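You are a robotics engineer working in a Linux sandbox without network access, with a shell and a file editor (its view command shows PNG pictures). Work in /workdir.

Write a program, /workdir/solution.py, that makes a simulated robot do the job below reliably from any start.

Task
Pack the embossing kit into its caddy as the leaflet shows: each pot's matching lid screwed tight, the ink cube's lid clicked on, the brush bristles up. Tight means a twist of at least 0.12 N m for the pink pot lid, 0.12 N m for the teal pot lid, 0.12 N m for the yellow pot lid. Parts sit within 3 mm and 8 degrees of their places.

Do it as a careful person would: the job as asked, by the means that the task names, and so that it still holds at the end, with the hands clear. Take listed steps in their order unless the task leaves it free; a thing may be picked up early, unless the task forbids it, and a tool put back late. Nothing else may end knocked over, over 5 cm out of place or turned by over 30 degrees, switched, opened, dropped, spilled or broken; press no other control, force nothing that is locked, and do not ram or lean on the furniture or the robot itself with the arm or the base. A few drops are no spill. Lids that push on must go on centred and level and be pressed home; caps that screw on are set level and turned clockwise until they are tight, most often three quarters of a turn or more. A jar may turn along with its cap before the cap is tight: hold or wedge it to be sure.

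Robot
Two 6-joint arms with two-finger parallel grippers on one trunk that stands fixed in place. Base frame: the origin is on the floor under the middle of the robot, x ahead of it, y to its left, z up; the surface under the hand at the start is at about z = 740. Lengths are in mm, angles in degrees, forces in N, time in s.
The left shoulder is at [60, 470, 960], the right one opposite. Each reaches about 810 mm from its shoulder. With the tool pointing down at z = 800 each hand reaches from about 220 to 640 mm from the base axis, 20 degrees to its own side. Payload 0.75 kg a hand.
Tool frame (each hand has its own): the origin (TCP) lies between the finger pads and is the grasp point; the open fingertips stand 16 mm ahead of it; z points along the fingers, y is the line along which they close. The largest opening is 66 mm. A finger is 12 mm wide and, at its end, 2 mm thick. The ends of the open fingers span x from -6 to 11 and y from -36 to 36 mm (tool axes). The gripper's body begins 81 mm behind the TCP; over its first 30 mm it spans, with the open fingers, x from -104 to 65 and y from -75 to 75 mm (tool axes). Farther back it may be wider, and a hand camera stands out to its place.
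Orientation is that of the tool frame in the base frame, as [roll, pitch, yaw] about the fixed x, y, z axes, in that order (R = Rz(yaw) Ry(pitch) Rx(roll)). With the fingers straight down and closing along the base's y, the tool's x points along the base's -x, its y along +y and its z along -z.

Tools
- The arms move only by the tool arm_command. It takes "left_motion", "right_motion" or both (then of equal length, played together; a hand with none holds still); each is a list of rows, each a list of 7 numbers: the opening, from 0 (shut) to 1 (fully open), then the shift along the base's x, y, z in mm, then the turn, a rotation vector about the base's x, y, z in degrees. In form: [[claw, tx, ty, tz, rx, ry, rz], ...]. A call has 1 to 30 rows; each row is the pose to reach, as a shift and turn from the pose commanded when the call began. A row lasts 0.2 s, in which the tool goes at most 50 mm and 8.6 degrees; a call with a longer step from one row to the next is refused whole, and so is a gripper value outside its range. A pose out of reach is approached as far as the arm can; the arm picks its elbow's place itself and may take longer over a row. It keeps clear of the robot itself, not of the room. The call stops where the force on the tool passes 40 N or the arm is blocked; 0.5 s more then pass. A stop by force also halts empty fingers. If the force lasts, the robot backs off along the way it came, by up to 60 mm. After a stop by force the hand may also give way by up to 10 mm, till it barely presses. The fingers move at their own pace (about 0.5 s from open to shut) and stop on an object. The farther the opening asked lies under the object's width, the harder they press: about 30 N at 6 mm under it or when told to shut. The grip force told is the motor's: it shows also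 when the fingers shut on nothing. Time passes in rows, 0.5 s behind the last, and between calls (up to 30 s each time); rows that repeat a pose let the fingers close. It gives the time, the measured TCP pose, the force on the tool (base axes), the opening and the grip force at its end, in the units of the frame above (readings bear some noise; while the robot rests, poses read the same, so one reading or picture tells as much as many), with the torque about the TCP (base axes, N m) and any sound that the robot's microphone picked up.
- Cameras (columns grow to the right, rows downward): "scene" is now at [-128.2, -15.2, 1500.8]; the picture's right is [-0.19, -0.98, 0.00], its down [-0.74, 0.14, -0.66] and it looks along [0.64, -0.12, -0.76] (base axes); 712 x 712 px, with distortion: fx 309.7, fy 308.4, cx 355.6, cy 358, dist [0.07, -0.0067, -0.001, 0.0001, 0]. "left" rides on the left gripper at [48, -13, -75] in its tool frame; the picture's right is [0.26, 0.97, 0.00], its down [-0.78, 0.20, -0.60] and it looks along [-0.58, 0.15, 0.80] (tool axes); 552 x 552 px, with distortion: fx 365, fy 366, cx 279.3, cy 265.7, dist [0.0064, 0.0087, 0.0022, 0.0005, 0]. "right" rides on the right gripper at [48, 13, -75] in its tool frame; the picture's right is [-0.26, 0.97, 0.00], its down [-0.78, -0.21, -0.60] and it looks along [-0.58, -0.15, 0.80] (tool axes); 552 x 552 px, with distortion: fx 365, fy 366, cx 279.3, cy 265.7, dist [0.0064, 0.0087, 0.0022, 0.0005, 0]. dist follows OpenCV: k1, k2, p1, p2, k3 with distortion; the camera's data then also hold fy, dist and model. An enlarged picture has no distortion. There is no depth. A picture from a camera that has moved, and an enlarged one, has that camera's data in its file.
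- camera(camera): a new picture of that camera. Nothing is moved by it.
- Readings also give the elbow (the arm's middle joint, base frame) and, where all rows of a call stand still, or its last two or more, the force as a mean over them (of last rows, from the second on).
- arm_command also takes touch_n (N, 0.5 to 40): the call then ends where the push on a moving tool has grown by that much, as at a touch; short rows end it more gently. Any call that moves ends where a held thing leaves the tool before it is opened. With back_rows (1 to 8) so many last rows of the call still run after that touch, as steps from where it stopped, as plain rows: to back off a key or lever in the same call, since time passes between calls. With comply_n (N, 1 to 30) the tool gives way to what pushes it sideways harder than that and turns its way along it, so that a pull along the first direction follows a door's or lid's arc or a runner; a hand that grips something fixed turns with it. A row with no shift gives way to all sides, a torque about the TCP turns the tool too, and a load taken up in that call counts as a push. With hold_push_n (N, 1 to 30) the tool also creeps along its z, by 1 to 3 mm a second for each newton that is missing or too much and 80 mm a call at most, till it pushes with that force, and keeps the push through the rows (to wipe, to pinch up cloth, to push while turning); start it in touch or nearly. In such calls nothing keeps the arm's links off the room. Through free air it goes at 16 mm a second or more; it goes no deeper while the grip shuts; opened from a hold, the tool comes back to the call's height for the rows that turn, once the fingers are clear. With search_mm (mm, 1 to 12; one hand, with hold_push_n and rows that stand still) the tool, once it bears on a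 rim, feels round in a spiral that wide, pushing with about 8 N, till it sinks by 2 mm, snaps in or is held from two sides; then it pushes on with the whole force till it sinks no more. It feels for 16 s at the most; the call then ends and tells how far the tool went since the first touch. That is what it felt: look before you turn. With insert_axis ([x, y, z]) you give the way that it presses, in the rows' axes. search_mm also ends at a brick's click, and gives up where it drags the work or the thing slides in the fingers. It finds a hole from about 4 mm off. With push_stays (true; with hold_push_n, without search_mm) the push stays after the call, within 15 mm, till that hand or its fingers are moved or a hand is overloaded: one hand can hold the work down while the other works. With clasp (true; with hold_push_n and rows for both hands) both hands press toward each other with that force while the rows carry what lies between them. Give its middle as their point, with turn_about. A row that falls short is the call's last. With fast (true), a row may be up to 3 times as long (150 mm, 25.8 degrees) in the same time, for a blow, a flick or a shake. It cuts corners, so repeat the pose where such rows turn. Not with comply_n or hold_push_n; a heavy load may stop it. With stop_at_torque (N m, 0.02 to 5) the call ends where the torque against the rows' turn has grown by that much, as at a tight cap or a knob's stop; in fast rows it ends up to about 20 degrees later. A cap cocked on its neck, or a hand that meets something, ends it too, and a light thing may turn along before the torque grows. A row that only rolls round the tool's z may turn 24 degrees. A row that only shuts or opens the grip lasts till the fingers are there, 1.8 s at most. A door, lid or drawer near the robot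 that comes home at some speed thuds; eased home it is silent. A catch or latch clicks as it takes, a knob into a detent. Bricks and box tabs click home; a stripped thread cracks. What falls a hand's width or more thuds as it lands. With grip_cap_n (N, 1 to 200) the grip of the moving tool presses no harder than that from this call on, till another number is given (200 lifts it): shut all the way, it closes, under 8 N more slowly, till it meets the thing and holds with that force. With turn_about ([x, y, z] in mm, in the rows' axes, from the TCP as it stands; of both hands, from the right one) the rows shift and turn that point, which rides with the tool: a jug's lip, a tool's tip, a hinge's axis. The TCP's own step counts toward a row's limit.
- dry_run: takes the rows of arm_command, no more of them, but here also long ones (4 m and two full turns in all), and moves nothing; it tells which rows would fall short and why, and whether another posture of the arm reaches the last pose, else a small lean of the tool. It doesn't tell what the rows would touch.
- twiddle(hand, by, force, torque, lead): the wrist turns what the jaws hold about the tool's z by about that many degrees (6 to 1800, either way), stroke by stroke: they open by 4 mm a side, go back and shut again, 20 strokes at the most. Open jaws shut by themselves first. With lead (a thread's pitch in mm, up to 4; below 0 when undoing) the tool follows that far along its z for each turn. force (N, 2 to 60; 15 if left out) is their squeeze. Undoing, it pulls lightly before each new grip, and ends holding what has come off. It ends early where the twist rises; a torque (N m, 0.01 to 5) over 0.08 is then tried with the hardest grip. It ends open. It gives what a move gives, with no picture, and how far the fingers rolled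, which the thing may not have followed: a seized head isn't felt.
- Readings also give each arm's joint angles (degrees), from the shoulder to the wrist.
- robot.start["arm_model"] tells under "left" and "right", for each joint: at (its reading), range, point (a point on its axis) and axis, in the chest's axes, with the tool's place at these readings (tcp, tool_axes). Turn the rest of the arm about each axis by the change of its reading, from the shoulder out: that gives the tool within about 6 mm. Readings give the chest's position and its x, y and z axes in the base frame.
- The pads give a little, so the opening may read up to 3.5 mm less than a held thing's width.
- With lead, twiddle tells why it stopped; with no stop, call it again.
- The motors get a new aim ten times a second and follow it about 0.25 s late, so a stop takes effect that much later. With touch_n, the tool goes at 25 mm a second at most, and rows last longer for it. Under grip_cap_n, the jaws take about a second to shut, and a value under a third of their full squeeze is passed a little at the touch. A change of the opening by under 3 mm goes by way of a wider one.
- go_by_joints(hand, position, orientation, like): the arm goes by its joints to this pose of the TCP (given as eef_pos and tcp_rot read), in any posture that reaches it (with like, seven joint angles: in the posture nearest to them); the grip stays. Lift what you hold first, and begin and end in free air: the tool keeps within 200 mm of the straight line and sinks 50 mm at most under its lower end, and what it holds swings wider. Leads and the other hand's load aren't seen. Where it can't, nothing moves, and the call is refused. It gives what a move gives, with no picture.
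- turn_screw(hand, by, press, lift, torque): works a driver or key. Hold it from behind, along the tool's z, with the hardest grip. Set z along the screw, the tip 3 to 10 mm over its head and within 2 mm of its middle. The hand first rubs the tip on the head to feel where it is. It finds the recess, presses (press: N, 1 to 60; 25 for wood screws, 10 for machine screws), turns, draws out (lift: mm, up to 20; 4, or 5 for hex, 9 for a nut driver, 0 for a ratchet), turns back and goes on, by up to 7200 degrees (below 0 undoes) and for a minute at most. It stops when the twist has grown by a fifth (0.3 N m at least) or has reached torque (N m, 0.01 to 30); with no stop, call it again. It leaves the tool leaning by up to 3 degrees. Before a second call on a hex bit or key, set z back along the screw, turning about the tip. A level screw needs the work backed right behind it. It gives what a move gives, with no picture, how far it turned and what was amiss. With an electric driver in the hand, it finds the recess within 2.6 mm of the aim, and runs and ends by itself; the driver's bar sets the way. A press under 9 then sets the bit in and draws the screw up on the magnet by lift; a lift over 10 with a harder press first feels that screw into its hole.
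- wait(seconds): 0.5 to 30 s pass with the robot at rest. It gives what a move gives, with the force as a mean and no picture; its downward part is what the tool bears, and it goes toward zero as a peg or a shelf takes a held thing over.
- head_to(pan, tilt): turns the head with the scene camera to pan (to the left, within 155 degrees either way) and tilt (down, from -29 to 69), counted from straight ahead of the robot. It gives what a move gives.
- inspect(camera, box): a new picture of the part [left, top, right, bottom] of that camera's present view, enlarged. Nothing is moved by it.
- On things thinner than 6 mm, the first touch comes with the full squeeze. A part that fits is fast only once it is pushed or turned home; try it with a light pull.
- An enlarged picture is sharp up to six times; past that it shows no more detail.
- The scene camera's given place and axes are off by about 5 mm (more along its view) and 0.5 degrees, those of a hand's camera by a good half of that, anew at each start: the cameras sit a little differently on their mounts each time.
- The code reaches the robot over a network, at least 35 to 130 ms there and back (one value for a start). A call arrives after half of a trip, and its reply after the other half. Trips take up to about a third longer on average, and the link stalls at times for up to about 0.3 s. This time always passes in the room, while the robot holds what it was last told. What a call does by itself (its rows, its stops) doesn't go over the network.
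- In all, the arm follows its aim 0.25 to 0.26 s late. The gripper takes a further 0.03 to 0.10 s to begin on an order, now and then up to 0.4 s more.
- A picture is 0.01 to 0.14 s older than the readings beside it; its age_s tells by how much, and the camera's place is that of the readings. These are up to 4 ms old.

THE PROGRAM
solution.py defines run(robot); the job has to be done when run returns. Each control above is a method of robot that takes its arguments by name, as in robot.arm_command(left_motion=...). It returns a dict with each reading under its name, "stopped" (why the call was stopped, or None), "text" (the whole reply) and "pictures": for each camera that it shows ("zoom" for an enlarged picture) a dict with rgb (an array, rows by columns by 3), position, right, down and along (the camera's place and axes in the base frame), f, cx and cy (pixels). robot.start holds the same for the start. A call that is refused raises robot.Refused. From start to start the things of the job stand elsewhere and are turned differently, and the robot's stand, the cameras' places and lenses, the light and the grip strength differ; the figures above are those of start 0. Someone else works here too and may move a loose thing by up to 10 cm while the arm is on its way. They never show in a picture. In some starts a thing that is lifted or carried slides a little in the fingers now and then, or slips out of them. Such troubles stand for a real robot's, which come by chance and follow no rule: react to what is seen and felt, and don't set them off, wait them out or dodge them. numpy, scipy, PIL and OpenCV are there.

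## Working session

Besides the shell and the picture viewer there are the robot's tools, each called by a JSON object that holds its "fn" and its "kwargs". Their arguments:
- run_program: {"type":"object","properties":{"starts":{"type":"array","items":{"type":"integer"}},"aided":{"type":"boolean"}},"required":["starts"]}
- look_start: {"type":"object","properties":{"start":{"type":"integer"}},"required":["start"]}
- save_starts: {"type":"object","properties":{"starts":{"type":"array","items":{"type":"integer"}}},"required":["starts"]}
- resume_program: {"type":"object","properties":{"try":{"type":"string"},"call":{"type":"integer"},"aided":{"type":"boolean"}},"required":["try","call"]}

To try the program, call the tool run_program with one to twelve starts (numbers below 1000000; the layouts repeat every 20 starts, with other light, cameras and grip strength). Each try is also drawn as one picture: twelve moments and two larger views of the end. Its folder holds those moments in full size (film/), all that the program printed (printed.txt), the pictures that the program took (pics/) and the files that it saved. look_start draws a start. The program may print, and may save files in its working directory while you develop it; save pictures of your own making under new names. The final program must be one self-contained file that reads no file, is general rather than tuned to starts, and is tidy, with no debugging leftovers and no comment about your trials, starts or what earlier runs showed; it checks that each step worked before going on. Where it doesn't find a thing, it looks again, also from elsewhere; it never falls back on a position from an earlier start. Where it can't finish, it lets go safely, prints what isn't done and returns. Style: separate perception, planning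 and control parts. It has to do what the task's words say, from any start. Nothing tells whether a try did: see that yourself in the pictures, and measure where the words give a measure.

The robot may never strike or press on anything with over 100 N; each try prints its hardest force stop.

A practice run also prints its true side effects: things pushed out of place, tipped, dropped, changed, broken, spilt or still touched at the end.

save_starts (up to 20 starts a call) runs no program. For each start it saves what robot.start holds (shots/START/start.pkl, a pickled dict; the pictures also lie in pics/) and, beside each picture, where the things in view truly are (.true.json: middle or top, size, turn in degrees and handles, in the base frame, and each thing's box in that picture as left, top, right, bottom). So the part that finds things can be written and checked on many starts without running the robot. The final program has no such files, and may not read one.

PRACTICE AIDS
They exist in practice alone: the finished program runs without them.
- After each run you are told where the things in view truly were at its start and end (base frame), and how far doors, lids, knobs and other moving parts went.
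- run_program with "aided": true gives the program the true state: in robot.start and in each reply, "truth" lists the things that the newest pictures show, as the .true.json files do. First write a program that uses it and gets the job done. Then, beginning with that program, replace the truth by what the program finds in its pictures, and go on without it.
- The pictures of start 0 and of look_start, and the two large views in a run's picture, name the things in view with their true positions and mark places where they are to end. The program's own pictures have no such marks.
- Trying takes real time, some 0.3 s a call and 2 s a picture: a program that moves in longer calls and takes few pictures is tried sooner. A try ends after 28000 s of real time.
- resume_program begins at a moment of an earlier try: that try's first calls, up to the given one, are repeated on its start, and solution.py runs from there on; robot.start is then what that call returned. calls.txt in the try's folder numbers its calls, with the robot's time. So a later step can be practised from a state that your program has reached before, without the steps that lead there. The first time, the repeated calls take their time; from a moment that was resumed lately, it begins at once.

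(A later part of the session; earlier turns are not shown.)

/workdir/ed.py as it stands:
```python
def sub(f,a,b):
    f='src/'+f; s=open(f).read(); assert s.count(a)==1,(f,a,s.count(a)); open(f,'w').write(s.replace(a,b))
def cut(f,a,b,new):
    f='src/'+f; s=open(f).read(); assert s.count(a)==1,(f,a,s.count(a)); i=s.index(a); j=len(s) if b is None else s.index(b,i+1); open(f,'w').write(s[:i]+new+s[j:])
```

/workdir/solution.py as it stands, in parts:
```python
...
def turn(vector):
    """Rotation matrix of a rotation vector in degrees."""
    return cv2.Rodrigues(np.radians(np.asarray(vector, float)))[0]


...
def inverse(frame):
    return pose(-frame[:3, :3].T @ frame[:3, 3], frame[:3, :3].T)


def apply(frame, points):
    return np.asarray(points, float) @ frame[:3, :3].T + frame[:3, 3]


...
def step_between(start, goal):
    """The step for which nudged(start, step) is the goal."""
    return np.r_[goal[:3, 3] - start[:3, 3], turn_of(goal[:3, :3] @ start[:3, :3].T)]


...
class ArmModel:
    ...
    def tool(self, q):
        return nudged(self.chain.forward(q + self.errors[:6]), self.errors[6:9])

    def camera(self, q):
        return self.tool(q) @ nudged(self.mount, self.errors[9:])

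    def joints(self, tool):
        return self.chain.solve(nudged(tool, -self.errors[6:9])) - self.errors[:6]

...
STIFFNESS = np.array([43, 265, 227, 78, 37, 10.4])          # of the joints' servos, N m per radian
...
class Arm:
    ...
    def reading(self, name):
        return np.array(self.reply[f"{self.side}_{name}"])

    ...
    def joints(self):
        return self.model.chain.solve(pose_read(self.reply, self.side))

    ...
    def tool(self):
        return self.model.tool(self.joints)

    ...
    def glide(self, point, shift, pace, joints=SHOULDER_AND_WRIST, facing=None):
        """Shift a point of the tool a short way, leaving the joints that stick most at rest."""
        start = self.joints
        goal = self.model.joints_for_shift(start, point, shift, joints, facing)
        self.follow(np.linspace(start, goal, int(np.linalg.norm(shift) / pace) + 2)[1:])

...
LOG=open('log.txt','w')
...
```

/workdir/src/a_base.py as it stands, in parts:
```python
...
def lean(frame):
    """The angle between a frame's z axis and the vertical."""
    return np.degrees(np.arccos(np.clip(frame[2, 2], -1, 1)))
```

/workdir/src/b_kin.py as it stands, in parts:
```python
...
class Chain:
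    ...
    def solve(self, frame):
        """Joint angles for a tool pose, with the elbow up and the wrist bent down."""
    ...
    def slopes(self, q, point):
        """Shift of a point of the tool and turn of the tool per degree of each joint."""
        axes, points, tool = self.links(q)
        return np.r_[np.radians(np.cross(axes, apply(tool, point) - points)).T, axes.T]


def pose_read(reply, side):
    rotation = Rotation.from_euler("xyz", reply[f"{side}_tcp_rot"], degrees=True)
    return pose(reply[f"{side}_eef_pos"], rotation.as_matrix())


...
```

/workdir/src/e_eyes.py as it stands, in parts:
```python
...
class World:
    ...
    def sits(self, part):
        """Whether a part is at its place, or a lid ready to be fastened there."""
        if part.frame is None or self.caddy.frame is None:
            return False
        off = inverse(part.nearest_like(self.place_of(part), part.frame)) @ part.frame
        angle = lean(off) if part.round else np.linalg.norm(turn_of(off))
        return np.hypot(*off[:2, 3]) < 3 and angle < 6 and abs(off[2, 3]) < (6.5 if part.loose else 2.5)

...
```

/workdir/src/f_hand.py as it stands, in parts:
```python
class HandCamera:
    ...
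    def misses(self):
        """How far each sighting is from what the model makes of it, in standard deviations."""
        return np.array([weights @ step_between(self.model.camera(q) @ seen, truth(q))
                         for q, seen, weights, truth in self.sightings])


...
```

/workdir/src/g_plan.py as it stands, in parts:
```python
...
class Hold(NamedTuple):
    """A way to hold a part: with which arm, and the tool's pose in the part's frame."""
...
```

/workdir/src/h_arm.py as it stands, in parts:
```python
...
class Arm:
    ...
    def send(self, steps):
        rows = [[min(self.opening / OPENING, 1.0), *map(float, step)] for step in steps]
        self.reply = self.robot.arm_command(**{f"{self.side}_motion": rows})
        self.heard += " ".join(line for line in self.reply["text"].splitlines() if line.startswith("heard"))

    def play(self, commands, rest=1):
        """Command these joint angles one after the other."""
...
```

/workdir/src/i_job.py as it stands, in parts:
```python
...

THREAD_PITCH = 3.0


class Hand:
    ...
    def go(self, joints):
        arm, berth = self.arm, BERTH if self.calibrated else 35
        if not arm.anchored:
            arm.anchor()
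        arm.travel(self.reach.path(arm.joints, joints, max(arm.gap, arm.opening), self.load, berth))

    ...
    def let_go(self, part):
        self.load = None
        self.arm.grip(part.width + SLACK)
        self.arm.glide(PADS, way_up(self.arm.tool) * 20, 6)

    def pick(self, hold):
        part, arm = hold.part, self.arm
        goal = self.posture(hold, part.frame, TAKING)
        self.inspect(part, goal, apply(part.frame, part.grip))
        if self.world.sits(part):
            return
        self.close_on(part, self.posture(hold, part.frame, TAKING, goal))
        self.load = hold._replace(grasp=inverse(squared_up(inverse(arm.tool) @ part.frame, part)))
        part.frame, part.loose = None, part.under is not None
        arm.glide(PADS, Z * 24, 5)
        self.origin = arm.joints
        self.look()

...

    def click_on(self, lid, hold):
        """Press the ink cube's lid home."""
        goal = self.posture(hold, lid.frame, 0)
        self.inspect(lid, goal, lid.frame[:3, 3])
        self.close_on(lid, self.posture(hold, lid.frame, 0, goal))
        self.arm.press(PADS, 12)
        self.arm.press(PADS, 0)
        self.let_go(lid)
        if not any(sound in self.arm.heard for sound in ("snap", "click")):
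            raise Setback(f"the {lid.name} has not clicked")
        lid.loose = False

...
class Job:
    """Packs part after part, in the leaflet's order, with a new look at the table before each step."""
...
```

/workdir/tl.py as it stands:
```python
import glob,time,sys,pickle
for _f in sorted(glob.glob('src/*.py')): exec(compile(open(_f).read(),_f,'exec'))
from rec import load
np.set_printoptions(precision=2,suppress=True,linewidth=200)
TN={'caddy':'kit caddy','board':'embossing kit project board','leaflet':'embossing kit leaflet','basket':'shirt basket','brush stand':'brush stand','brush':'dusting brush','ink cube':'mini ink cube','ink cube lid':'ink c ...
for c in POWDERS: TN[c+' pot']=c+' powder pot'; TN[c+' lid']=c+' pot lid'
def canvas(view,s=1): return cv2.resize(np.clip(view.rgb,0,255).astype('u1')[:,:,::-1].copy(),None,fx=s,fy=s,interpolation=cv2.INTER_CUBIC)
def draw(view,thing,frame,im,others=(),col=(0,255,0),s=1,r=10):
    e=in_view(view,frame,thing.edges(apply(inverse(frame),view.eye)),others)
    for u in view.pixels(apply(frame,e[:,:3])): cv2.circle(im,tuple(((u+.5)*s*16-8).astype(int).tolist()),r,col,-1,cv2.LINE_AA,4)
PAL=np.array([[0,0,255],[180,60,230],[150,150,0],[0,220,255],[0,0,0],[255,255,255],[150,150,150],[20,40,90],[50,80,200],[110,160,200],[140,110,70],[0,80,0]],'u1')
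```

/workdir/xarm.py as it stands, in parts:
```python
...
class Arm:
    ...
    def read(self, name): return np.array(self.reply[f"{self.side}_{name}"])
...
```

```bash
cd /workdir && cat > dev.py <<'EOF'


# ======== development harness (not part of the final program)
import pickle, time as _time, traceback, base64
np.set_printoptions(precision=2,suppress=True,linewidth=220)
TN={'caddy':'kit caddy','board':'embossing kit project board','leaflet':'embossing kit leaflet','basket':'shirt basket','brush stand':'brush stand','brush':'dusting brush','ink cube':'mini ink cube','ink cube lid':'ink cube lid'}
for _c in POWDERS: TN[_c+' pot']=_c+' powder pot'; TN[_c+' lid']=_c+' pot lid'
class G: rec=None; depth=0; LOG=None; job=None; save=True; hook=None; stop_steps=None; resume=None
def log(*a): print(f'[{G.rec.n:4d} {G.rec.clock:6.1f}]'+'  '*G.depth,*a,file=G.LOG,flush=True)
class Rec:
    def __init__(s,robot):
        s.r=robot; s.start=robot.start; s.Refused=robot.Refused; s.n=0; s.truth={}; s.f=open('rec.pkl','wb') if G.save else None; s.clock=0; G.rec=s; s.note('start',{},robot.start)
    def note(s,name,kw,r):
        for t in r.get('truth',[]): s.truth[t['name']]=t
        s.clock=r.get('clock',s.clock)
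        if s.f:
            d=dict(r); d['pictures']={k:dict(p,rgb=None) for k,p in r.get('pictures',{}).items()}
            pickle.dump((name,kw,d),s.f); s.f.flush()
        extra=[l for l in r['text'].split('\n') if not l.startswith(('stops so','clock','left_','right_','chest','head','left joints','right joints'))]
        if name not in('camera','inspect','start') and extra: log('>>',extra)
    def __getattr__(s,name):
        def call(**kw):
            s.n+=1
            try: r=getattr(s.r,name)(**kw)
            except s.Refused as e:
                if s.f: pickle.dump((name,kw,{'refused':str(e),'pictures':{}}),s.f)
                raise
            s.note(name,kw,r); return r
        return call
def tru(thing):
    t=G.rec.truth.get(TN.get(thing.name))
    return t and (np.array(t['centre']),t['yaw'],t['tilt'])
def in_caddy(thing):
    t,c=tru(thing),tru(G.job.world.caddy)
    if not t or not c: return None
    return turn(-Z*c[1])@(t[0]-c[0])
def err(thing,frame=None):
    frame=thing.frame if frame is None else frame
    if frame is None: return 'None'
    t=tru(thing); s=f'at {frame[:3,3].round(1)} lean {lean(frame):.1f}'
    if not t: return s
    if thing is G.job.world.caddy or G.job.world.caddy.frame is None: return s+f' yaw {np.degrees(np.arctan2(frame[1,0],frame[0,0])):.1f} TRUE {t}'
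    return s+f' ERR {(apply(inverse(G.job.world.caddy.frame),frame[:3,3])-in_caddy(thing)).round(1)} tilt {t[2]}'
def show(v):
    if isinstance(v,Thing): return v.name
    if isinstance(v,Hold): return f'Hold({v.part.name},{v.reach.model.side},pitch {np.degrees(np.arctan2(v.grasp[2,0],-v.grasp[2,2])):.0f},cost {v.cost:.1f})'
    if isinstance(v,Hand): return v.arm.side
    if isinstance(v,np.ndarray): return f'<{v[:3,3].round(1)} lean {lean(v):.0f}>' if v.shape==(4,4) else str(v.round(2)) if v.size<8 else f'array{v.shape}'
    if isinstance(v,float): return f'{v:.3f}'
    if isinstance(v,(tuple,list)): return '('+', '.join(map(show,v[:4]))+')'
    return str(v)[:40]
def trace(cls,name,after=None,quiet=False):
    f=getattr(cls,name)
    def g(self,*a,**k):
        if not quiet: log(name,getattr(self,'side',show(self) if isinstance(self,Hand) else ''),*map(show,a))
        G.depth+=1; t=_time.process_time()
        try: r=f(self,*a,**k)
        except Setback as e:
            if not hasattr(e,'told'): e.told=1; log('!!',name,e)
            raise
        finally: G.depth-=1
        if after: log('  =',name,after(self,r,*a),f'({_time.process_time()-t:.1f}s)')
        if G.hook: G.hook(name,self,r,*a)
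        return r
    setattr(cls,name,g)
def state(job):
    return dict(things={t.name:(t.frame,{k:v for k,v in vars(t).items() if k in('loose','turned')}) for t in job.world.things},head=(job.head.wide.frame,job.head.gain),
        hands=[(h.arm.model.errors,h.arm.command,h.arm.opening,h.arm.anchored,h.camera.gains,h.calibrated,h.origin,h.load and (h.load.part.name,h.load.grasp)) for h in job.hands],
        start={k:({c:dict(p,rgb=p['rgb'].shape) for c,p in v.items()} if k=='pictures' else v) for k,v in job.robot.start.items()})
def restore(robot,st):
    now=robot.start
    robot.start=dict(st['start'],pictures={c:dict(p,rgb=np.full(p['rgb'],100,'u1')) for c,p in st['start']['pictures'].items()})
    job=Job(robot); named={t.name:t for t in job.world.things}
    for n,(f,d) in st['things'].items(): named[n].frame=f; vars(named[n]).update(d)
    job.head.wide.frame,job.head.gain=st['head']
    for h,s in zip(job.hands,st['hands']):
        h.arm.model.errors,h.arm.command,h.arm.opening,h.arm.anchored,h.camera.gains,h.calibrated,h.origin,l=s; h.arm.reply=now
        h.load=l and Hold(named[l[0]],h.reach,l[1])
    return job
def instrument():
    global fit_thing
    ft=fit_thing
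    def fit_thing(*a,**k):
        G.fit=ft(*a,**k); G.fits.append(G.fit); del G.fits[:-12]; return G.fit
    G.fits=[]
    fq=lambda f:f'sup {f.support:.2f} like {f.likeness:.2f} shown {f.shown:.2f} doubt {f.doubt:.2f}'
    for n in('carry','carry_on','fasten','hunt'): trace(Job,n)
    for n in('calibrate','pick','put','hover','click_on','screw_on','put_back'): trace(Hand,n)
    trace(Hand,'go',lambda s,r,q:f'{s.arm.side} q {q.round(0)} miss {(s.arm.joints-q).round(2)}',True)
    trace(Hand,'close_on',lambda s,r,p,g,*a:f'miss {step_between(g,s.arm.tool).round(1)} gap {s.arm.gap} force {s.arm.reading("gripper_force")} true {tru(p)}',True)
    trace(Hand,'let_go',lambda s,r,p:f'true {tru(p)} in caddy {in_caddy(p)}',True)
    trace(Hand,'twist',lambda s,r,l,*a:f'{show(a)} -> {show(r)} F {s.arm.reading("ft_force")} M {s.arm.reading("moment")} gap {s.arm.gap} z {s.arm.tool[2,3]:.1f} q {s.arm.joints.round(0)} lid {tru(l)} pot {tru(l.under)}',True)
    trace(Arm,'home_in',lambda s,r,g,p,t:f'miss {(apply(s.tool,p)-apply(g,p)).round(2)}',True)
    trace(Arm,'lower',lambda s,r,g,p,*a:f'{a} left {r:.1f} miss {(apply(s.tool,p)-apply(g,p)).round(2)} turn {step_between(g,s.tool)[3:].round(1)} F {s.reading("ft_force")}',True)
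    trace(Arm,'press',lambda s,r,p,f,*a:f'{f:.1f} at {apply(s.tool,p).round(1)} F {s.reading("ft_force")}',True)
    trace(HandCamera,'measure',lambda s,r,t,*a:f'{t.name} {fq(G.fit)} {err(t)}',True)
    trace(HandCamera,'grasp_on',lambda s,r,l:f'change {step_between(inverse(l.grasp),inverse(r)).round(1)} sup {[round(float(f.support),2) for f in G.fits[-5:]]} {err(l.part,s.tool@inverse(r))}',True)
    trace(HandCamera,'calibrate',lambda s,r:f'{r} {fq(G.fit)} errors {s.model.errors.round(1)} worst {np.abs(s.misses()).max() if s.sightings else 0:.1f}',True)
    trace(HeadCamera,'survey',lambda s,r:''.join(f'\n{"":20}{t.name:13} {"sits" if t in s.world.parts and s.world.sits(t) else "    "} {err(t)}' for t in [s.world.caddy,s.world.stand,*s.world.parts]),True)
    step=Job.step
    def step2(self):
        if G.save: pickle.dump(state(self),open(f'state_{G.rec.n}.pkl','wb'))
        if G.stop_steps is not None:
            G.stop_steps-=1
            if G.stop_steps<0: return False
        log('STEP'); return step(self)
    Job.step=step2
def run(robot):
    G.LOG=G.LOG or open('log.txt','w'); instrument(); rec=Rec(robot)
    try:
        G.job=restore(rec,pickle.loads(base64.b64decode(G.resume))) if G.resume else Job(rec)
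        G.job.run()
    except Exception:
        log(traceback.format_exc()); print(traceback.format_exc()[-700:])
    print('calls',rec.n,'clock',rec.clock,'cpu',round(_time.process_time()))
EOF
cat > build.py <<'EOF'
"""build.py final | dev [steps=N] [resume=TRY:CALL] [extra=file]"""
import sys,glob,base64
s=''.join(open(f).read() for f in sorted(glob.glob('src/*.py')))
if sys.argv[1]=='dev':
    s+=open('dev.py').read()
    for a in sys.argv[2:]:
        k,v=a.split('=')
        if k=='steps': s+=f'G.stop_steps={v}\n'
        if k=='resume':
            t,c=v.split(':'); s+=f'G.resume={base64.b64encode(open(f"runs/{t}/state_{c}.pkl","rb").read())!r}\n'
        if k=='extra': s+=open(v).read()
compile(s,'solution.py','exec'); open('solution.py','w').write(s); print(len(s.splitlines()),'lines')
EOF
cat > rec.py <<'EOF'
import pickle,cv2,numpy as np,glob
class Pic(dict):
    def __getitem__(s,k):
        v=dict.__getitem__(s,k)
        if k=='rgb' and isinstance(v,str): return cv2.imread(v)[:,:,::-1]
        return v
def load(d):
    out=[]; f=open(f'runs/{d}/rec.pkl','rb')
    files=sorted(glob.glob(f'runs/{d}/pics/*.png'),key=lambda p:int(p.split('/')[-1].split('_')[0]))
    while True:
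        try: n,kw,r=pickle.load(f)
        except Exception: return out
        for k,p in r['pictures'].items():
            if p['rgb'] is None:
                fn=next((x for x in files if x.endswith(f'_{k}.png')),None)
                if fn: files.remove(fn)
                r['pictures'][k]=Pic(p,rgb=fn)
            else: p['rgb']=cv2.imdecode(p['rgb'],1)[:,:,::-1]
        out.append((n,kw,r))
EOF
python - <<'EOF'
from ed import *
sub('i_job.py','''    def click_on(self, lid, hold):''','''    def put_back(self):
        """Set the load down where it was taken from."""
        self.go(self.origin)
        self.arm.glide(PADS, -Z * (LIFT - 2), 4)
        self.let_go(self.load.part)

    def click_on(self, lid, hold):''')
sub('i_job.py','arm.glide(PADS, Z * 24, 5)','arm.glide(PADS, Z * LIFT, 5)')
sub('i_job.py','THREAD_PITCH = 3.0\n','THREAD_PITCH = 3.0\nLIFT = 24\n')
EOF
python build.py dev steps=4
```

```text
1790 lines
```

{"fn": "run_program", "kwargs": {"starts": [13], "aided": true}}

```text
start 13: the program ran to its end; ended at 242 s after 100 calls; force stops 0; side effects: kit pot teal is still touched; picture: runs/015_start13/film.png
truly, at the start (base frame, mm): kit caddy middle [392.0, -27.0, 760.0], turned 63.0 degrees; pink powder pot middle [340.0, 238.0, 773.0], turned 127.0 degrees; teal powder pot middle [540.0, 236.0, 773.0], turned -179.0 degrees; yellow powder pot middle [556.0, 323.0, 773.0], turned 79.0 degrees; mini ink cube middle [329.0, 176.0, 763.0], turned 87.0 degrees; dusting brush middle [455.0, -347.0, 803.0], turned 90.0 degrees; pink pot lid middle [540.0, -58.0, 755.0], turned 98.0 degrees; teal pot lid middle [599.0, -298.0, 753.0], turned 22.0 degrees; yellow pot lid middle [322.0, -259.0, 755.0], turned 35.0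 degrees; ink cube lid middle [450.0, -261.0, 755.0], turned -169.0 degrees; embossing kit project board middle [438.0, -32.0, 744.0], turned -90.0 degrees; brush stand middle [455.0, -347.0, 760.0], turned -90.0 degrees
truly, at the end (base frame, mm): kit caddy middle [392.0, -28.0, 760.0], turned 63.0 degrees; pink powder pot middle [333.0, -77.0, 780.0], turned -172.0 degrees; teal powder pot middle [366.0, -16.0, 796.0], turned 158.0 degrees; yellow powder pot middle [556.0, 323.0, 773.0], turned 79.0 degrees; mini ink cube middle [329.0, 176.0, 763.0], turned 87.0 degrees; dusting brush middle [455.0, -347.0, 803.0], turned 90.0 degrees; pink pot lid middle [540.0, -58.0, 755.0], turned 98.0 degrees; teal pot lid middle [599.0, -298.0, 753.0], turned 22.0 degrees; yellow pot lid middle [322.0, -259.0, 755.0], turned 35.0 degrees; ink cube lid middle [450.0, -261.0, 755.0], turned -169.0 degrees; embossing kit project board middle [439.0, -32.0, 744.0], turned -90.0 degrees; brush stand middle [455.0, -347.0, 760.0], turned -90.0 degrees; embossing kit leaflet middle [757.0, 59.0, 873.0], turned -80.0 degrees
Setback: the left hand does not get to its place
Not done: teal pot, yellow pot, pink lid, teal lid, yellow lid, ink cube, ink cube lid, brush.
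calls 100 clock 242.0 cpu 32
```

```bash
cd /workdir; cat runs/015_start13/log.txt | cut -c1-230
```

```text
[   0    0.0] STEP
[   2    6.2]   = go left q [  0. -30. 126.   0.  84.   0.] miss [-0.03  0.35 -0.22 -0.2   0.07 -0.11] (0.0s)
[   4   12.3]   = go right q [  0. -30. 126.   0.  84.   0.] miss [ 0.19  0.06 -0.08 -0.1  -0.38  0.4 ] (0.0s)
[  11   12.3]   = survey 
                    caddy              at [394.7 -26.  759.9] lean 0.0 yaw 63.4 TRUE (array([392., -27., 760.]), 63.0, 0)
                    brush stand        at [ 460.  -345.   759.9] lean 0.0 ERR [ 0.7 -0.   0.2] tilt 0
                    pink pot           at [341.3 238.9 773. ] lean 0.0 ERR [ 0.3 -0.2 -0. ] tilt 0
                    teal pot           at [541.  238.4 773. ] lean 0.2 ERR [ 0.4  0.2 -0.1] tilt 0
                    yellow pot         at [557.2 325.1 773. ] lean 0.1 ERR [ 0.4 -0.6 -0.1] tilt 0
                    pink lid           at [542.7 -55.9 755. ] lean 0.0 ERR [0.  0.2 0.1] tilt 0
                    teal lid           at [ 584.9 -288.   770.3] lean 70.4 ERR [-1.3 19.9 17.5] tilt 19
                    yellow lid         at [ 326.2 -258.6  755. ] lean 0.0 ERR [-0.1 -0.2  0.2] tilt 0
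                    ink cube           at [331.2 176.8 763.2] lean 0.1 ERR [ 0.5 -0.6  0.2] tilt 0
                    ink cube lid       at [ 453.5 -259.   755. ] lean 0.0 ERR [0.3 0.8 0.2] tilt 0
                    brush              at [ 459.9 -344.8  801.7] lean 0.5 ERR [ 0.8  0.1 -1. ] tilt 0 (16.7s)
[  11   12.3] calibrate left
[  12   38.1]     = go left q [-55.  36.  59.  -0.  83.  19.] miss [ 0.03 -0.24  0.26  0.13 -0.04  0.01] (0.0s)
[  13   38.1]     = calibrate True sup 0.99 like 0.81 shown 0.93 doubt 0.00 errors [-0.5 -0.1 -0.1  1.2 -1.1  2.  -1.6 -3.5  0.2 -0.5 -1.4  0.1  0.  -0.   0. ] worst 0.1 (0.2s)
[  15   49.5]     = go left q [ -29.   29.   96.  -63.   47. -132.] miss [-0.21  0.43 -0.24  0.67 -0.02 -0.21] (0.0s)
[  16   49.5]     = calibrate True sup 0.96 like 0.85 shown 0.99 doubt 0.00 errors [-0.  -0.1  0.   1.1 -1.6  2.5 -5.8 -3.6  0.9 -0.6 -1.5  0.  -0.1  0.1  0. ] worst 0.7 (0.4s)
[  18   57.3]     = go left q [ -76.   23.   98.   44.   38. -144.] miss [ 0.14  0.56  0.04 -0.59  0.2   0.  ] (0.0s)
[  19   57.3]     = calibrate True sup 0.96 like 0.81 shown 1.00 doubt 0.00 errors [-0.3  0.  -0.2  1.2 -1.7  2.1 -5.  -1.6  0.9 -0.8 -1.5 -0.1 -0.   0.2  0. ] worst 0.6 (0.4s)
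[  22   72.4]     = go left q [-72.  22.  95.  44.  39. 158.] miss [ 0.06 -0.08  0.04  0.28 -0.06  0.1 ] (0.0s)
[  23   72.4]     = calibrate True sup 0.99 like 0.68 shown 0.99 doubt 0.00 errors [-0.3  0.  -0.2  1.2 -1.7  2.1 -4.8 -1.7  0.8 -0.7 -1.5 -0.1 -0.   0.2  0. ] worst 0.8 (0.3s)
[  24   78.6]     = go left q [-69.  13. 123.  85.  29.  14.] miss [ 0.    0.5  -0.16 -0.03  0.08 -0.  ] (0.0s)
[  25   78.6]     = calibrate True sup 0.99 like 0.55 shown 0.94 doubt 0.00 errors [-0.2  0.1 -0.4  1.2 -1.6  2.2 -6.3 -1.9  0.5 -0.7 -1.5 -0.1 -0.1  0.2  0. ] worst 1.1 (0.5s)
[  26   83.9]     = go left q [-79.  56.  36.  46.  91. 118.] miss [ 0.06  0.59 -1.05 -0.16  0.32  0.06] (0.0s)
[  27   83.9]     = calibrate True sup 0.99 like 0.72 shown 0.93 doubt 0.00 errors [-0.2  0.2 -0.4  1.2 -1.6  2.3 -6.5 -2.3  0.7 -0.7 -1.6 -0.  -0.1  0.2  0. ] worst 2.0 (0.4s)
[  27   83.9] STEP
[  29   94.5]   = go left q [  0. -30. 126.   0.  84.   0.] miss [-0.38  0.3  -0.28  0.3  -0.02 -0.31] (0.0s)
[  32   94.5]   = survey 
                    caddy              at [394.7 -26.  759.9] lean 0.0 yaw 63.4 TRUE (array([392., -27., 760.]), 63.0, 0)
                    brush stand        at [ 459.9 -345.   759.9] lean 0.0 ERR [0.6 0.  0.2] tilt 0
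                    pink pot           at [341.3 238.9 773. ] lean 0.0 ERR [ 0.3 -0.2 -0. ] tilt 0
                    teal pot           at [541.  238.5 773. ] lean 0.2 ERR [ 0.6  0.3 -0.1] tilt 0
                    yellow pot         at [557.2 325.1 773. ] lean 0.1 ERR [ 0.4 -0.6 -0.1] tilt 0
                    pink lid           at [542.7 -55.9 755. ] lean 0.0 ERR [0.  0.2 0.1] tilt 0
                    teal lid           at [ 584.6 -287.9  770.7] lean 69.8 ERR [-1.4 20.3 17.9] tilt 19
                    yellow lid         at [ 326.2 -258.6  755. ] lean 0.0 ERR [-0.1 -0.2  0.2] tilt 0
                    ink cube           at [331.2 176.8 763.2] lean 0.1 ERR [ 0.5 -0.6  0.2] tilt 0
                    ink cube lid       at [ 453.5 -259.   755. ] lean 0.0 ERR [0.3 0.8 0.2] tilt 0
                    brush              at [ 459.8 -344.8  801.7] lean 0.5 ERR [ 0.8  0.2 -1. ] tilt 0 (1.4s)
[  32   94.5] calibrate right
[  33  102.1]     = go right q [56. 28. 72. -1. 77. 12.] miss [-0.07 -0.09 -0.02  0.05  0.23  0.17] (0.0s)
[  34  102.1]     = calibrate True sup 0.99 like 0.83 shown 0.98 doubt 0.00 errors [-0.6  0.  -0.   2.7 -1.1  4.8  1.3 -2.7 -0.2 -0.7  0.7 -0.9 -0.1 -0.   0. ] worst 0.1 (0.3s)
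[  36  110.6]     = go right q [  31.   53.   39.   27.   90. -160.] miss [ 0.17 -0.28  0.46 -0.34 -0.33  0.27] (0.0s)
[  37  110.6]     = calibrate True sup 0.94 like 0.11 shown 0.88 doubt 0.00 errors [-0.5 -0.2  0.4  2.8 -1.5  5.   2.7 -3.1  0.2 -1.2  0.7 -1.3 -0.   0.3  0. ] worst 0.6 (0.3s)
[  38  116.6]     = go right q [  70.   14.  107.  -47.   34. -155.] miss [-0.11  0.54 -0.26  0.14  0.22  0.02] (0.0s)
[  39  116.6]     = calibrate True sup 0.98 like 0.52 shown 1.00 doubt 0.00 errors [-0.5 -0.1  0.3  2.8 -1.6  5.   2.2 -3.2  1.  -1.2  0.8 -1.4  0.   0.4  0. ] worst 0.7 (0.4s)
[  42  136.3]     = go right q [ 23.  25. 102.  64.  50. 125.] miss [ 0.08 -0.18  0.13 -0.3  -0.33 -0.41] (0.0s)
[  43  136.3]     = calibrate True sup 0.95 like 0.15 shown 1.00 doubt 0.00 errors [-0.6 -0.2  0.3  2.7 -1.5  4.9  1.6 -2.2  0.4 -1.2  0.8 -1.4  0.1  0.4  0. ] worst 1.1 (0.4s)
[  45  144.1]     = go right q [ 74.  15. 111. -48.  33. 148.] miss [-0.17  0.55 -0.39  0.52  0.22 -0.49] (0.0s)
[  46  144.1]     = calibrate True sup 0.92 like 0.69 shown 0.96 doubt 0.00 errors [-0.7 -0.1  0.3  2.7 -1.6  4.8  0.8 -1.6  1.1 -1.2  0.9 -1.4  0.1  0.4  0. ] worst 1.2 (0.4s)
[  48  155.7]     = go right q [ 78.  55.  40. -46. 100. -89.] miss [-0.04  0.36 -0.52  0.31  0.02  0.15] (0.0s)
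[  49  155.7]     = calibrate True sup 0.99 like 0.78 shown 0.89 doubt 0.00 errors [-0.8 -0.1  0.3  2.8 -1.6  4.8  0.4 -1.6  1.5 -1.3  0.9 -1.4  0.1  0.4  0. ] worst 1.2 (0.4s)
[  49  155.7] STEP
[  51  165.3]   = go right q [  0. -30. 126.   0.  84.   0.] miss [ 0.11  0.27 -0.35  0.    0.28  0.11] (0.0s)
[  54  165.3]   = survey 
                    caddy              at [394.7 -26.  759.9] lean 0.0 yaw 63.4 TRUE (array([392., -27., 760.]), 63.0, 0)
                    brush stand        at [ 459.9 -345.   759.9] lean 0.0 ERR [0.6 0.1 0.2] tilt 0
                    pink pot           at [341.3 238.9 773. ] lean 0.0 ERR [ 0.3 -0.2 -0. ] tilt 0
                    teal pot           at [541.  238.4 773. ] lean 0.2 ERR [ 0.4  0.2 -0.1] tilt 0
                    yellow pot         at [557.2 325.1 773. ] lean 0.1 ERR [ 0.4 -0.6 -0.1] tilt 0
                    pink lid           at [542.7 -55.9 755. ] lean 0.0 ERR [0.  0.2 0.1] tilt 0
                    teal lid           at [ 584.4 -287.8  770.8] lean 69.6 ERR [-1.4 20.5 18. ] tilt 19
                    yellow lid         at [ 326.2 -258.6  755. ] lean 0.0 ERR [-0.2 -0.1  0.2] tilt 0
                    ink cube           at [331.2 176.8 763.2] lean 0.1 ERR [ 0.5 -0.6  0.2] tilt 0
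                    ink cube lid       at [ 453.5 -259.   755. ] lean 0.0 ERR [0.3 0.8 0.2] tilt 0
                    brush              at [ 459.8 -344.8  801.7] lean 0.4 ERR [ 0.8  0.2 -1. ] tilt 0 (1.5s)
[  54  165.3] carry  pink pot
[  54  165.3]   pick left Hold(pink pot,left,pitch -10,cost 0.4)
[  55  173.7]       = go left q [-32.  17. 116. -15.  49.  95.] miss [-0.06 -0.34 -0.02 -0.02  0.26 -0.14] (0.0s)
[  56  173.7]       = measure pink pot sup 0.85 like 0.51 shown 1.00 doubt 0.01 at [341.5 238.6 773.2] lean 0.0 ERR [ 0.1 -0.4  0.2] tilt 0 (0.0s)
[  57  175.8]         = go left q [-33.  21. 118. -16.  43.  93.] miss [-0.1  -0.5   0.03  0.17  0.02 -0.11] (0.0s)
[  58  176.8]         = home_in miss [-0.49 -0.08 16.33] (0.0s)
[  60  179.5]         = lower () left 0.3 miss [ 0.22 -0.77  0.33] turn [-0.  -0.1  0.2] F [-3.1  1.6  3.3] (0.0s)
[  61  181.3]       = close_on miss [ 0.4 -0.6 -0.   0.  -0.2  0.2] gap 38.7 force 20.6 true (array([341., 238., 773.]), 127.0, 0) (0.0s)
[  63  183.1]       = grasp_on change [-0.5  0.  -0.9  0.1  0.2 -0. ] sup [0.89, 0.89, 0.89, 0.33, 0.29] at [341.7 240.3 795.3] lean 0.4 ERR [ 0.9 -0.3  1.3] tilt 0 (0.2s)
[  63  183.1]   put left None
[  64  188.3]       = go left q [-63.  54.  39.   0.  80.  -9.] miss [ 0.07  0.19 -0.15  0.15  0.2   0.01] (0.0s)
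[  65  188.3]       = grasp_on change [ 0.2 -0.   0.   0.   0.  -0. ] sup [0.88, 0.88, 0.88, 0.37, 0.3] at [335.  -72.  872.7] lean 0.3 ERR [-0.1  1.   0.9] tilt 0 (0.2s)
[  65  188.3]       = measure caddy sup 0.93 like 0.55 shown 0.44 doubt 0.00 at [393.8 -25.8 760.3] lean 0.1 yaw 63.5 TRUE (array([392., -27., 760.]), 63.0, 0) (0.1s)
[  65  188.3]     hover left <[334.8 -74.6 780.1] lean 0> <[336.4 -76.  789.1] lean 170> 25
[  66  191.0]         = go left q [-63.  57.  45.   0.  70.  -9.] miss [-0.03  0.26 -0.56 -0.08  0.41  0.1 ] (0.0s)
[  67  191.0]         = grasp_on change [ 0.  -0.  -0.  -0.   0.1  0. ] sup [0.88, 0.88, 0.88, 0.33, 0.3] at [333.9 -74.6 804.9] lean 0.2 ERR [0.6 0.6 0.8] tilt 0 (0.2s)
[  68  192.4]       = lower (19,) left -3.7 miss [-0.91  2.36 15.33] turn [ 0.9  0.1 -0. ] F [ 1.4 -1.5  4. ] (0.0s)
[  69  193.4]       = home_in miss [-0.   -0.33 14.38] (0.0s)
[  70  194.8]       = lower (9,) left -2.5 miss [-0.75  0.33  6.54] turn [0.6 0.1 0.2] F [-3.8  8.7  2.2] (0.0s)
[  72  196.9]       = lower () left 0.7 miss [ 0.32 -0.67  0.74] turn [ 0.5 -0.1 -0.1] F [-2.6  5.3  6.9] (0.0s)
[  74  200.4]       = let_go true (array([333., -77., 780.]), -172.0, 0) in caddy [-70.44  30.32  20.  ] (0.0s)
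[  74  200.4] STEP
[  77  210.8]   = go left q [  0. -30. 126.   0.  84.   0.] miss [-0.28  0.56 -0.38 -0.   -0.08 -0.18] (0.1s)
[  80  210.8]   = survey 
                    caddy              at [394.3 -27.1 759.9] lean 0.0 yaw 63.3 TRUE (array([392., -28., 760.]), 63.0, 0)
                    brush stand        at [ 459.9 -345.   759.9] lean 0.0 ERR [ 1.  -0.3  0.2] tilt 0
                    pink pot      sits at [335.3 -75.7 780.8] lean 0.7 ERR [0.6 0.6 1. ] tilt 0
                    teal pot           at [541.  238.5 773. ] lean 0.2 ERR [ 0.8  0.  -0.1] tilt 0
                    yellow pot         at [557.2 325.1 773. ] lean 0.1 ERR [ 0.7 -0.8 -0.1] tilt 0
                    pink lid           at [542.7 -55.9 755. ] lean 0.0 ERR [ 0.4 -0.   0.1] tilt 0
                    teal lid           at [ 584.5 -287.9  770.7] lean 69.6 ERR [-1.1 20.  18. ] tilt 19
                    yellow lid         at [ 326.2 -258.6  755. ] lean 0.0 ERR [ 0.1 -0.5  0.3] tilt 0
                    ink cube           at [331.2 176.7 763.2] lean 0.1 ERR [ 0.7 -0.9  0.2] tilt 0
                    ink cube lid       at [ 453.5 -259.   755. ] lean 0.0 ERR [0.6 0.5 0.3] tilt 0
                    brush              at [ 459.9 -344.8  801.7] lean 0.5 ERR [ 1.1 -0.2 -1. ] tilt 0 (1.5s)
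[  80  210.8] carry  teal pot
[  80  210.8]   pick left Hold(teal pot,left,pitch 0,cost 0.1)
[  81  218.7]       = go left q [-25.  46.  63.  -1.  73.   5.] miss [-0.01 -0.02 -0.01  0.07  0.22 -0.35] (0.0s)
[  82  218.7]       = measure teal pot sup 0.79 like 0.24 shown 1.00 doubt 0.00 at [541.9 236.9 773.1] lean 0.0 ERR [-0.2 -1.4  0. ] tilt 0 (0.0s)
[  83  220.8]         = go left q [-25.  49.  64.  -1.  69.   5.] miss [-0.03 -0.22  0.1  -0.03  0.01  0.16] (0.0s)
[  83  220.8]         = home_in miss [-0.1  -0.35 15.59] (0.0s)
[  85  223.3]         = lower () left -1.6 miss [-0.42 -0.01 -1.63] turn [ 0.  -0.   0.1] F [-8.3  4.   2.1] (0.0s)
[  86  225.1]       = close_on miss [-0.2 -0.1 -1.7  0.  -0.   0.1] gap 38.7 force 20.0 true (array([540., 236., 773.]), -179.0, 0) (0.0s)
[  88  226.9]       = grasp_on change [-0.1  0.1 -0.8  0.   0.2  0. ] sup [0.81, 0.81, 0.81, 0.24, 0.2] at [540.9 238.1 792.3] lean 0.4 ERR [-0.1 -1.4  0.3] tilt 0 (0.2s)
[  88  226.9]   put left None
[  89  231.7]       = go left q [-57.  64.  24.  -1. 100.  -3.] miss [-0.01 -0.77  1.89  0.13 -1.29 -0.08] (0.0s)
[  90  231.7]       = grasp_on change [ 1.3 -0.1 -0.9 -0.1  1.7 -0. ] sup [0.88, 0.88, 0.47, 0.28, 0.38] at [364.9  -9.6 844.4] lean 7.5 ERR [1.  1.9 2.5] tilt 6 (0.2s)
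[  90  231.7]       = measure caddy sup 0.90 like 0.88 shown 0.43 doubt 0.00 at [394.  -27.1 760.1] lean 0.2 yaw 63.4 TRUE (array([392., -28., 760.]), 63.0, 0) (0.1s)
[  90  231.7]     hover left <[366.3 -13.2 780. ] lean 0> <[368.3 -15.9 787.8] lean 180> 25
[  91  234.0]         = go left q [-57.  55.  49.  -1.  76.  -3.] miss [ 0.    0.48  0.12 -0.26 -0.06  0.03] (0.0s)
[  92  234.0]         = grasp_on change [ 0.6 -0.2 -0.4  0.3  0.6 -0.1] sup [0.82, 0.82, 0.5, 0.26, 0.33] at [364.  -11.4 802.2] lean 1.1 ERR [1.4 1.6 2.2] tilt 1 (0.2s)
[  93  235.2]       = lower (19,) left 0.2 miss [-1.21  0.42 19.21] turn [0.4 0.7 0.1] F [-2.9  4.8  3.5] (0.0s)
[ 100  242.0]       !! home_in the left hand does not get to its place
```

```bash
cd /workdir && cat > replay.py <<'EOF'
"""offline replay of a recorded try up to a call; then G.job is the program's state"""
exec(open('tl.py').read())
exec(compile(open('dev.py').read(),'dev.py','exec'))
class Done(BaseException): pass
class Replay:
    class Refused(Exception): pass
    def __init__(s,calls,first,last): s.calls=calls; s.n=first; s.last=last; s.start=calls[first][2]
    def __getattr__(s,name):
        def call(**kw):
            s.n+=1
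            if s.n>s.last or s.n>=len(s.calls): raise Done()
            n,k,r=s.calls[s.n]
            while n!=name and n=='arm_command': s.n+=1; G.rec.n+=1; n,k,r=s.calls[s.n]
            if n!=name:
                if name=='arm_command': s.n-=1; G.rec.n-=1; return next(c[2] for c in s.calls[s.n::-1] if c[0] in('arm_command','start'))
                print('DIVERGED at',s.n,n,name); raise Done()
            if 'refused' in r: raise s.Refused(r['refused'])
            return r
        return call
_inst=False
def replay(d,last,first=None,out=None):
    """run from the last saved state at or before first (default: before last) up to call last"""
    global _inst
    if not _inst: instrument(); _inst=True
    calls=load(d); G.save=False; G.LOG=out or open('/dev/null','w'); G.depth=0
    ns=sorted(int(f.split('_')[-1][:-4]) for f in glob.glob(f'runs/{d}/state_*.pkl'))
    first=max(n for n in ns if n<=(last-1 if first is None else first))
    rec=Rec(Replay(calls,first,last)); rec.n=first
    for c in calls[:first+1]:
        for t in c[2].get('truth',[]): rec.truth[t['name']]=t
    G.job=restore(rec,pickle.load(open(f'runs/{d}/state_{first}.pkl','rb'))) if first else Job(rec)
    try: G.job.run()
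    except Done: pass
    return G.job
EOF
OMP_NUM_THREADS=1 python - <<'EOF'
exec(open('replay.py').read())
calls=load('015_start13')
job=replay('015_start13',93)
arm=job.hands[0].arm; l=job.hands[0].load; foot=apply(inverse(l.grasp),l.part.foot)
for i in list(range(66,73))+list(range(89,101)):
    n,k,r=calls[i]
    if n!='arm_command': continue
    q=arm.model.chain.solve(pose_read(r,'left'))
    t=[t for t in r['truth'] if 'teal powder' in t['name']]
    print(i,len(k['left_motion']),np.array(k['left_motion'][-1][1:]),'q',q,'foot',apply(arm.model.tool(q),foot),r['left_ft_force'],t and t[0]['centre'])
EOF
```

```text
66 9 [ -0.84  -0.26 -72.06   0.47   0.1    0.28] q [-62.92  57.39  44.47   0.22  70.06  -9.3 ] foot [334.6  -76.16 784.1 ] [2.1, -3.8, 4.5] [540.0, 236.0, 773.0]
68 3 [ 0.16  1.04 -8.95  0.49  0.07  0.12] q [-62.97  58.03  45.07   0.65  69.5   -9.52] foot [334.21 -73.21 774.25] [1.4, -1.5, 4.0] [540.0, 236.0, 773.0]
69 2 [ 0.77 -2.05  0.33 -0.6  -0.22  0.07] q [-62.98  58.1   45.18   0.57  68.59  -9.49] foot [335.11 -75.86 773.31] [1.6, -5.6, 3.6] [540.0, 236.0, 773.0]
70 3 [-0.04  0.36 -6.55  0.22  0.09  0.11] q [-63.    58.92  45.06   0.54  68.29  -9.81] foot [334.37 -75.22 765.47] [-3.8, 8.7, 2.2] [540.0, 236.0, 773.0]
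71 3 [ 0.57  0.47 -9.64  0.31 -0.13 -0.33] q [-63.    59.46  45.02   0.66  68.12  -9.57] foot [334.37 -74.13 760.04] [-8.9, 17.5, 5.4] [540.0, 236.0, 773.0]
72 2 [ 0.68 -1.24 -1.12 -0.36 -0.17  0.18] q [-62.98  59.75  44.56   0.62  67.88  -9.53] foot [335.43 -76.22 759.67] [-2.6, 5.3, 6.9] [540.0, 236.0, 773.0]
89 20 [-182.37 -245.64   29.95    5.37    6.1   -24.47] q [-56.8   63.17  25.89  -1.04  98.3   -2.73] foot [362.68  -6.93 820.76] [2.9, -2.3, 1.8] [364.0, -12.0, 842.0]
91 7 [  2.6   -5.09 -20.97  -7.83  -5.08   0.5 ] q [-56.85  55.23  49.38  -1.36  75.72  -2.71] foot [363.73 -11.68 778.25] [15.5, -22.9, -3.3] [363.0, -14.0, 800.0]
93 2 [ -0.87   3.5  -26.48   1.72   0.71  -0.06] q [-56.88  55.33  49.34  -1.14  75.27  -2.79] foot [365.12 -12.8  777.47] [-2.9, 4.8, 3.5] [365.0, -15.0, 800.0]
94 2 [ 0.96 -0.43  0.01 -0.12 -0.28 -0.06] q [-56.88  55.35  49.43  -0.9   74.58  -2.74] foot [367.07 -14.2  776.9 ] [0.2, 2.0, 3.7] [366.0, -16.0, 799.0]
95 2 [-1.25  0.46 -0.01  0.13  0.36  0.08] q [-56.91  55.37  49.43  -1.01  74.75  -2.74] foot [366.08 -13.95 776.68] [-4.8, 8.0, 2.2] [365.0, -16.0, 799.0]
96 2 [ 0.42  0.76 -0.02  0.22 -0.12  0.08] q [-56.89  55.5   49.53  -0.73  75.13  -2.91] foot [365.72 -11.22 774.79] [-10.8, 16.9, 1.5] [365.0, -13.0, 797.0]
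97 2 [ 0.44 -1.83  0.04 -0.52 -0.13 -0.16] q [-56.88  55.55  49.58  -1.04  75.02  -2.81] foot [364.9  -11.8  774.07] [-6.7, 11.6, 1.9] [364.0, -14.0, 796.0]
98 2 [ 1.26 -1.23  0.04 -0.35 -0.36 -0.06] q [-56.89  55.68  49.33  -1.03  74.84  -2.83] foot [365.68 -13.23 774.07] [-8.2, 12.5, 1.9] [365.0, -15.0, 796.0]
99 2 [ 0.48 -0.05  0.01 -0.01 -0.14 -0.05] q [-56.91  55.65  49.42  -0.79  74.09  -2.59] foot [367.78 -14.96 773.9 ] [-1.7, 3.1, 2.6] [367.0, -17.0, 796.0]
100 2 [-1.9   1.72 -0.06  0.49  0.55  0.32] q [-56.91  55.71  49.3   -0.91  74.64  -2.97] foot [366.37 -13.79 773.88] [-6.6, 8.1, 0.9] [366.0, -16.0, 796.0]
```

```bash
cd /workdir && mkdir -p x && cat > x/e1.py <<'EOF'
def xrun(self):
    hand=self.hands[0]; arm=hand.arm
    def note(tag):
        q=arm.joints; J=arm.model.chain.slopes(q,np.zeros(3)); J[:3]=np.degrees(J[:3])/1000
        tau=J.T@np.r_[arm.reading('ft_force'),arm.reading('moment')]
        log(tag,'cmd',(arm.command-q0).round(2),'q',(q-q0).round(2),'tcp',(arm.tool[:3,3]-p0).round(1),'e',np.degrees(-tau/STIFFNESS).round(2),arm.reading('joint angles'))
    for Q in ([-57,45,55,-1,80,-3],[-33,15,105,-16,55,93]):
        Q=np.array(Q,float)
        hand.go(Q-[0,4,2,0,0,0]); hand.go(Q); q0=arm.joints; p0=arm.tool[:3,3]
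        for i in range(5): arm.play([arm.command],1); note('zero2')
        for i in range(3): arm.play([arm.command],6); note('zero7')
        for j,d,n in ((4,.1,8),(4,-.1,8),(3,.1,6),(5,.3,6),(4,.5,4)):
            for i in range(n): arm.play([arm.command+np.eye(6)[j]*d],1); note(f'j{j+1} {d}')
Job.run=xrun
EOF
python build.py dev resume=015_start13:80 extra=x/e1.py
```

```text
Traceback (most recent call last):
  File "/workdir/build.py", line 10, in <module>
    t,c=v.split(':'); s+=f'G.resume={base64.b64encode(open(f"runs/{t}/state_{c}.pkl","rb").read())!r}\n'
                                                      ~~~~^^^^^^^^^^^^^^^^^^^^^^^^^^^^^^^^
FileNotFoundError: [Errno 2] No such file or directory: 'runs/015_start13/state_80.pkl'
```

{"fn": "resume_program", "kwargs": {"try": "015_start13", "call": 80, "aided": true}}

```text
start 13: the program ran to its end; ended at 211 s after 0 calls; force stops 0; side effects: none; picture: runs/016_start13/film.png
truly, at the start (base frame, mm): kit caddy middle [392.0, -27.0, 760.0], turned 63.0 degrees; pink powder pot middle [340.0, 238.0, 773.0], turned 127.0 degrees; teal powder pot middle [540.0, 236.0, 773.0], turned -179.0 degrees; yellow powder pot middle [556.0, 323.0, 773.0], turned 79.0 degrees; mini ink cube middle [329.0, 176.0, 763.0], turned 87.0 degrees; dusting brush middle [455.0, -347.0, 803.0], turned 90.0 degrees; pink pot lid middle [540.0, -58.0, 755.0], turned 98.0 degrees; teal pot lid middle [599.0, -298.0, 753.0], turned 22.0 degrees; yellow pot lid middle [322.0, -259.0, 755.0], turned 35.0 degrees; ink cube lid middle [450.0, -261.0, 755.0], turned -169.0 degrees; embossing kit project board middle [438.0, -32.0, 744.0], turned -90.0 degrees; brush stand middle [455.0, -347.0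, 760.0], turned -90.0 degrees
truly, at the end (base frame, mm): kit caddy middle [392.0, -28.0, 760.0], turned 63.0 degrees; pink powder pot middle [333.0, -77.0, 780.0], turned -172.0 degrees; teal powder pot middle [540.0, 236.0, 773.0], turned -179.0 degrees; yellow powder pot middle [556.0, 323.0, 773.0], turned 79.0 degrees; mini ink cube middle [329.0, 176.0, 763.0], turned 87.0 degrees; dusting brush middle [455.0, -347.0, 803.0], turned 90.0 degrees; pink pot lid middle [540.0, -58.0, 755.0], turned 98.0 degrees; teal pot lid middle [599.0, -298.0, 753.0], turned 22.0 degrees; yellow pot lid middle [322.0, -259.0, 755.0], turned 35.0 degrees; ink cube lid middle [450.0, -261.0, 755.0], turned -169.0 degrees; brush stand middle [455.0, -347.0, 760.0], turned -90.0 degrees
Traceback (most recent call last):
  File "solution.py", line 1785, in run
    G.job=restore(rec,pickle.loads(base64.b64decode(G.resume))) if G.resume else Job(rec)
                                                                                 ~~~^^^^^
  File "solution.py", line 1573, in __init__
    self.head = HeadCamera(robot, self.world)
                ~~~~~~~~~~^^^^^^^^^^^^^^^^^^^
  File "solution.py", line 897, in __init__
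    picture = robot.start["pictures"]["scene"]
              ~~~~~~~~~~~~~~~~~~~~~~~^^^^^^^^^
KeyError: 'scene'

calls 0 clock 211.0 cpu 1
```

```bash
cd /workdir && ls runs/015_start13 | tr '\n' ' '; python build.py dev resume=015_start13:74 extra=x/e1.py
```

```text
calls.txt film film.png log.txt pics printed.txt rec.pkl solution.py state_0.pkl state_100.pkl state_27.pkl state_49.pkl state_74.pkl 1804 lines
```

{"fn": "resume_program", "kwargs": {"try": "015_start13", "call": 74, "aided": true}}

```text
start 13: the program ran to its end; ended at 295 s after 84 calls; force stops 0; side effects: none; picture: runs/017_start13/film.png
truly, at the start (base frame, mm): kit caddy middle [392.0, -27.0, 760.0], turned 63.0 degrees; pink powder pot middle [340.0, 238.0, 773.0], turned 127.0 degrees; teal powder pot middle [540.0, 236.0, 773.0], turned -179.0 degrees; yellow powder pot middle [556.0, 323.0, 773.0], turned 79.0 degrees; mini ink cube middle [329.0, 176.0, 763.0], turned 87.0 degrees; dusting brush middle [455.0, -347.0, 803.0], turned 90.0 degrees; pink pot lid middle [540.0, -58.0, 755.0], turned 98.0 degrees; teal pot lid middle [599.0, -298.0, 753.0], turned 22.0 degrees; yellow pot lid middle [322.0, -259.0, 755.0], turned 35.0 degrees; ink cube lid middle [450.0, -261.0, 755.0], turned -169.0 degrees; embossing kit project board middle [438.0, -32.0, 744.0], turned -90.0 degrees; brush stand middle [455.0, -347.0, 760.0], turned -90.0 degrees
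truly, at the end (base frame, mm): kit caddy middle [392.0, -28.0, 760.0], turned 63.0 degrees; pink powder pot middle [333.0, -77.0, 780.0], turned -172.0 degrees; teal powder pot middle [540.0, 236.0, 773.0], turned -179.0 degrees; yellow powder pot middle [556.0, 323.0, 773.0], turned 79.0 degrees; mini ink cube middle [329.0, 176.0, 763.0], turned 87.0 degrees; dusting brush middle [455.0, -347.0, 803.0], turned 90.0 degrees; pink pot lid middle [540.0, -58.0, 755.0], turned 98.0 degrees; teal pot lid middle [599.0, -298.0, 753.0], turned 22.0 degrees; yellow pot lid middle [322.0, -259.0, 755.0], turned 35.0 degrees; ink cube lid middle [450.0, -261.0, 755.0], turned -169.0 degrees; embossing kit project board middle [439.0, -32.0, 744.0], turned -90.0 degrees; brush stand middle [455.0, -347.0, 760.0], turned -90.0 degrees; embossing kit leaflet middle [757.0, 59.0, 873.0], turned -80.0 degrees
calls 84 clock 295.4 cpu 1
```

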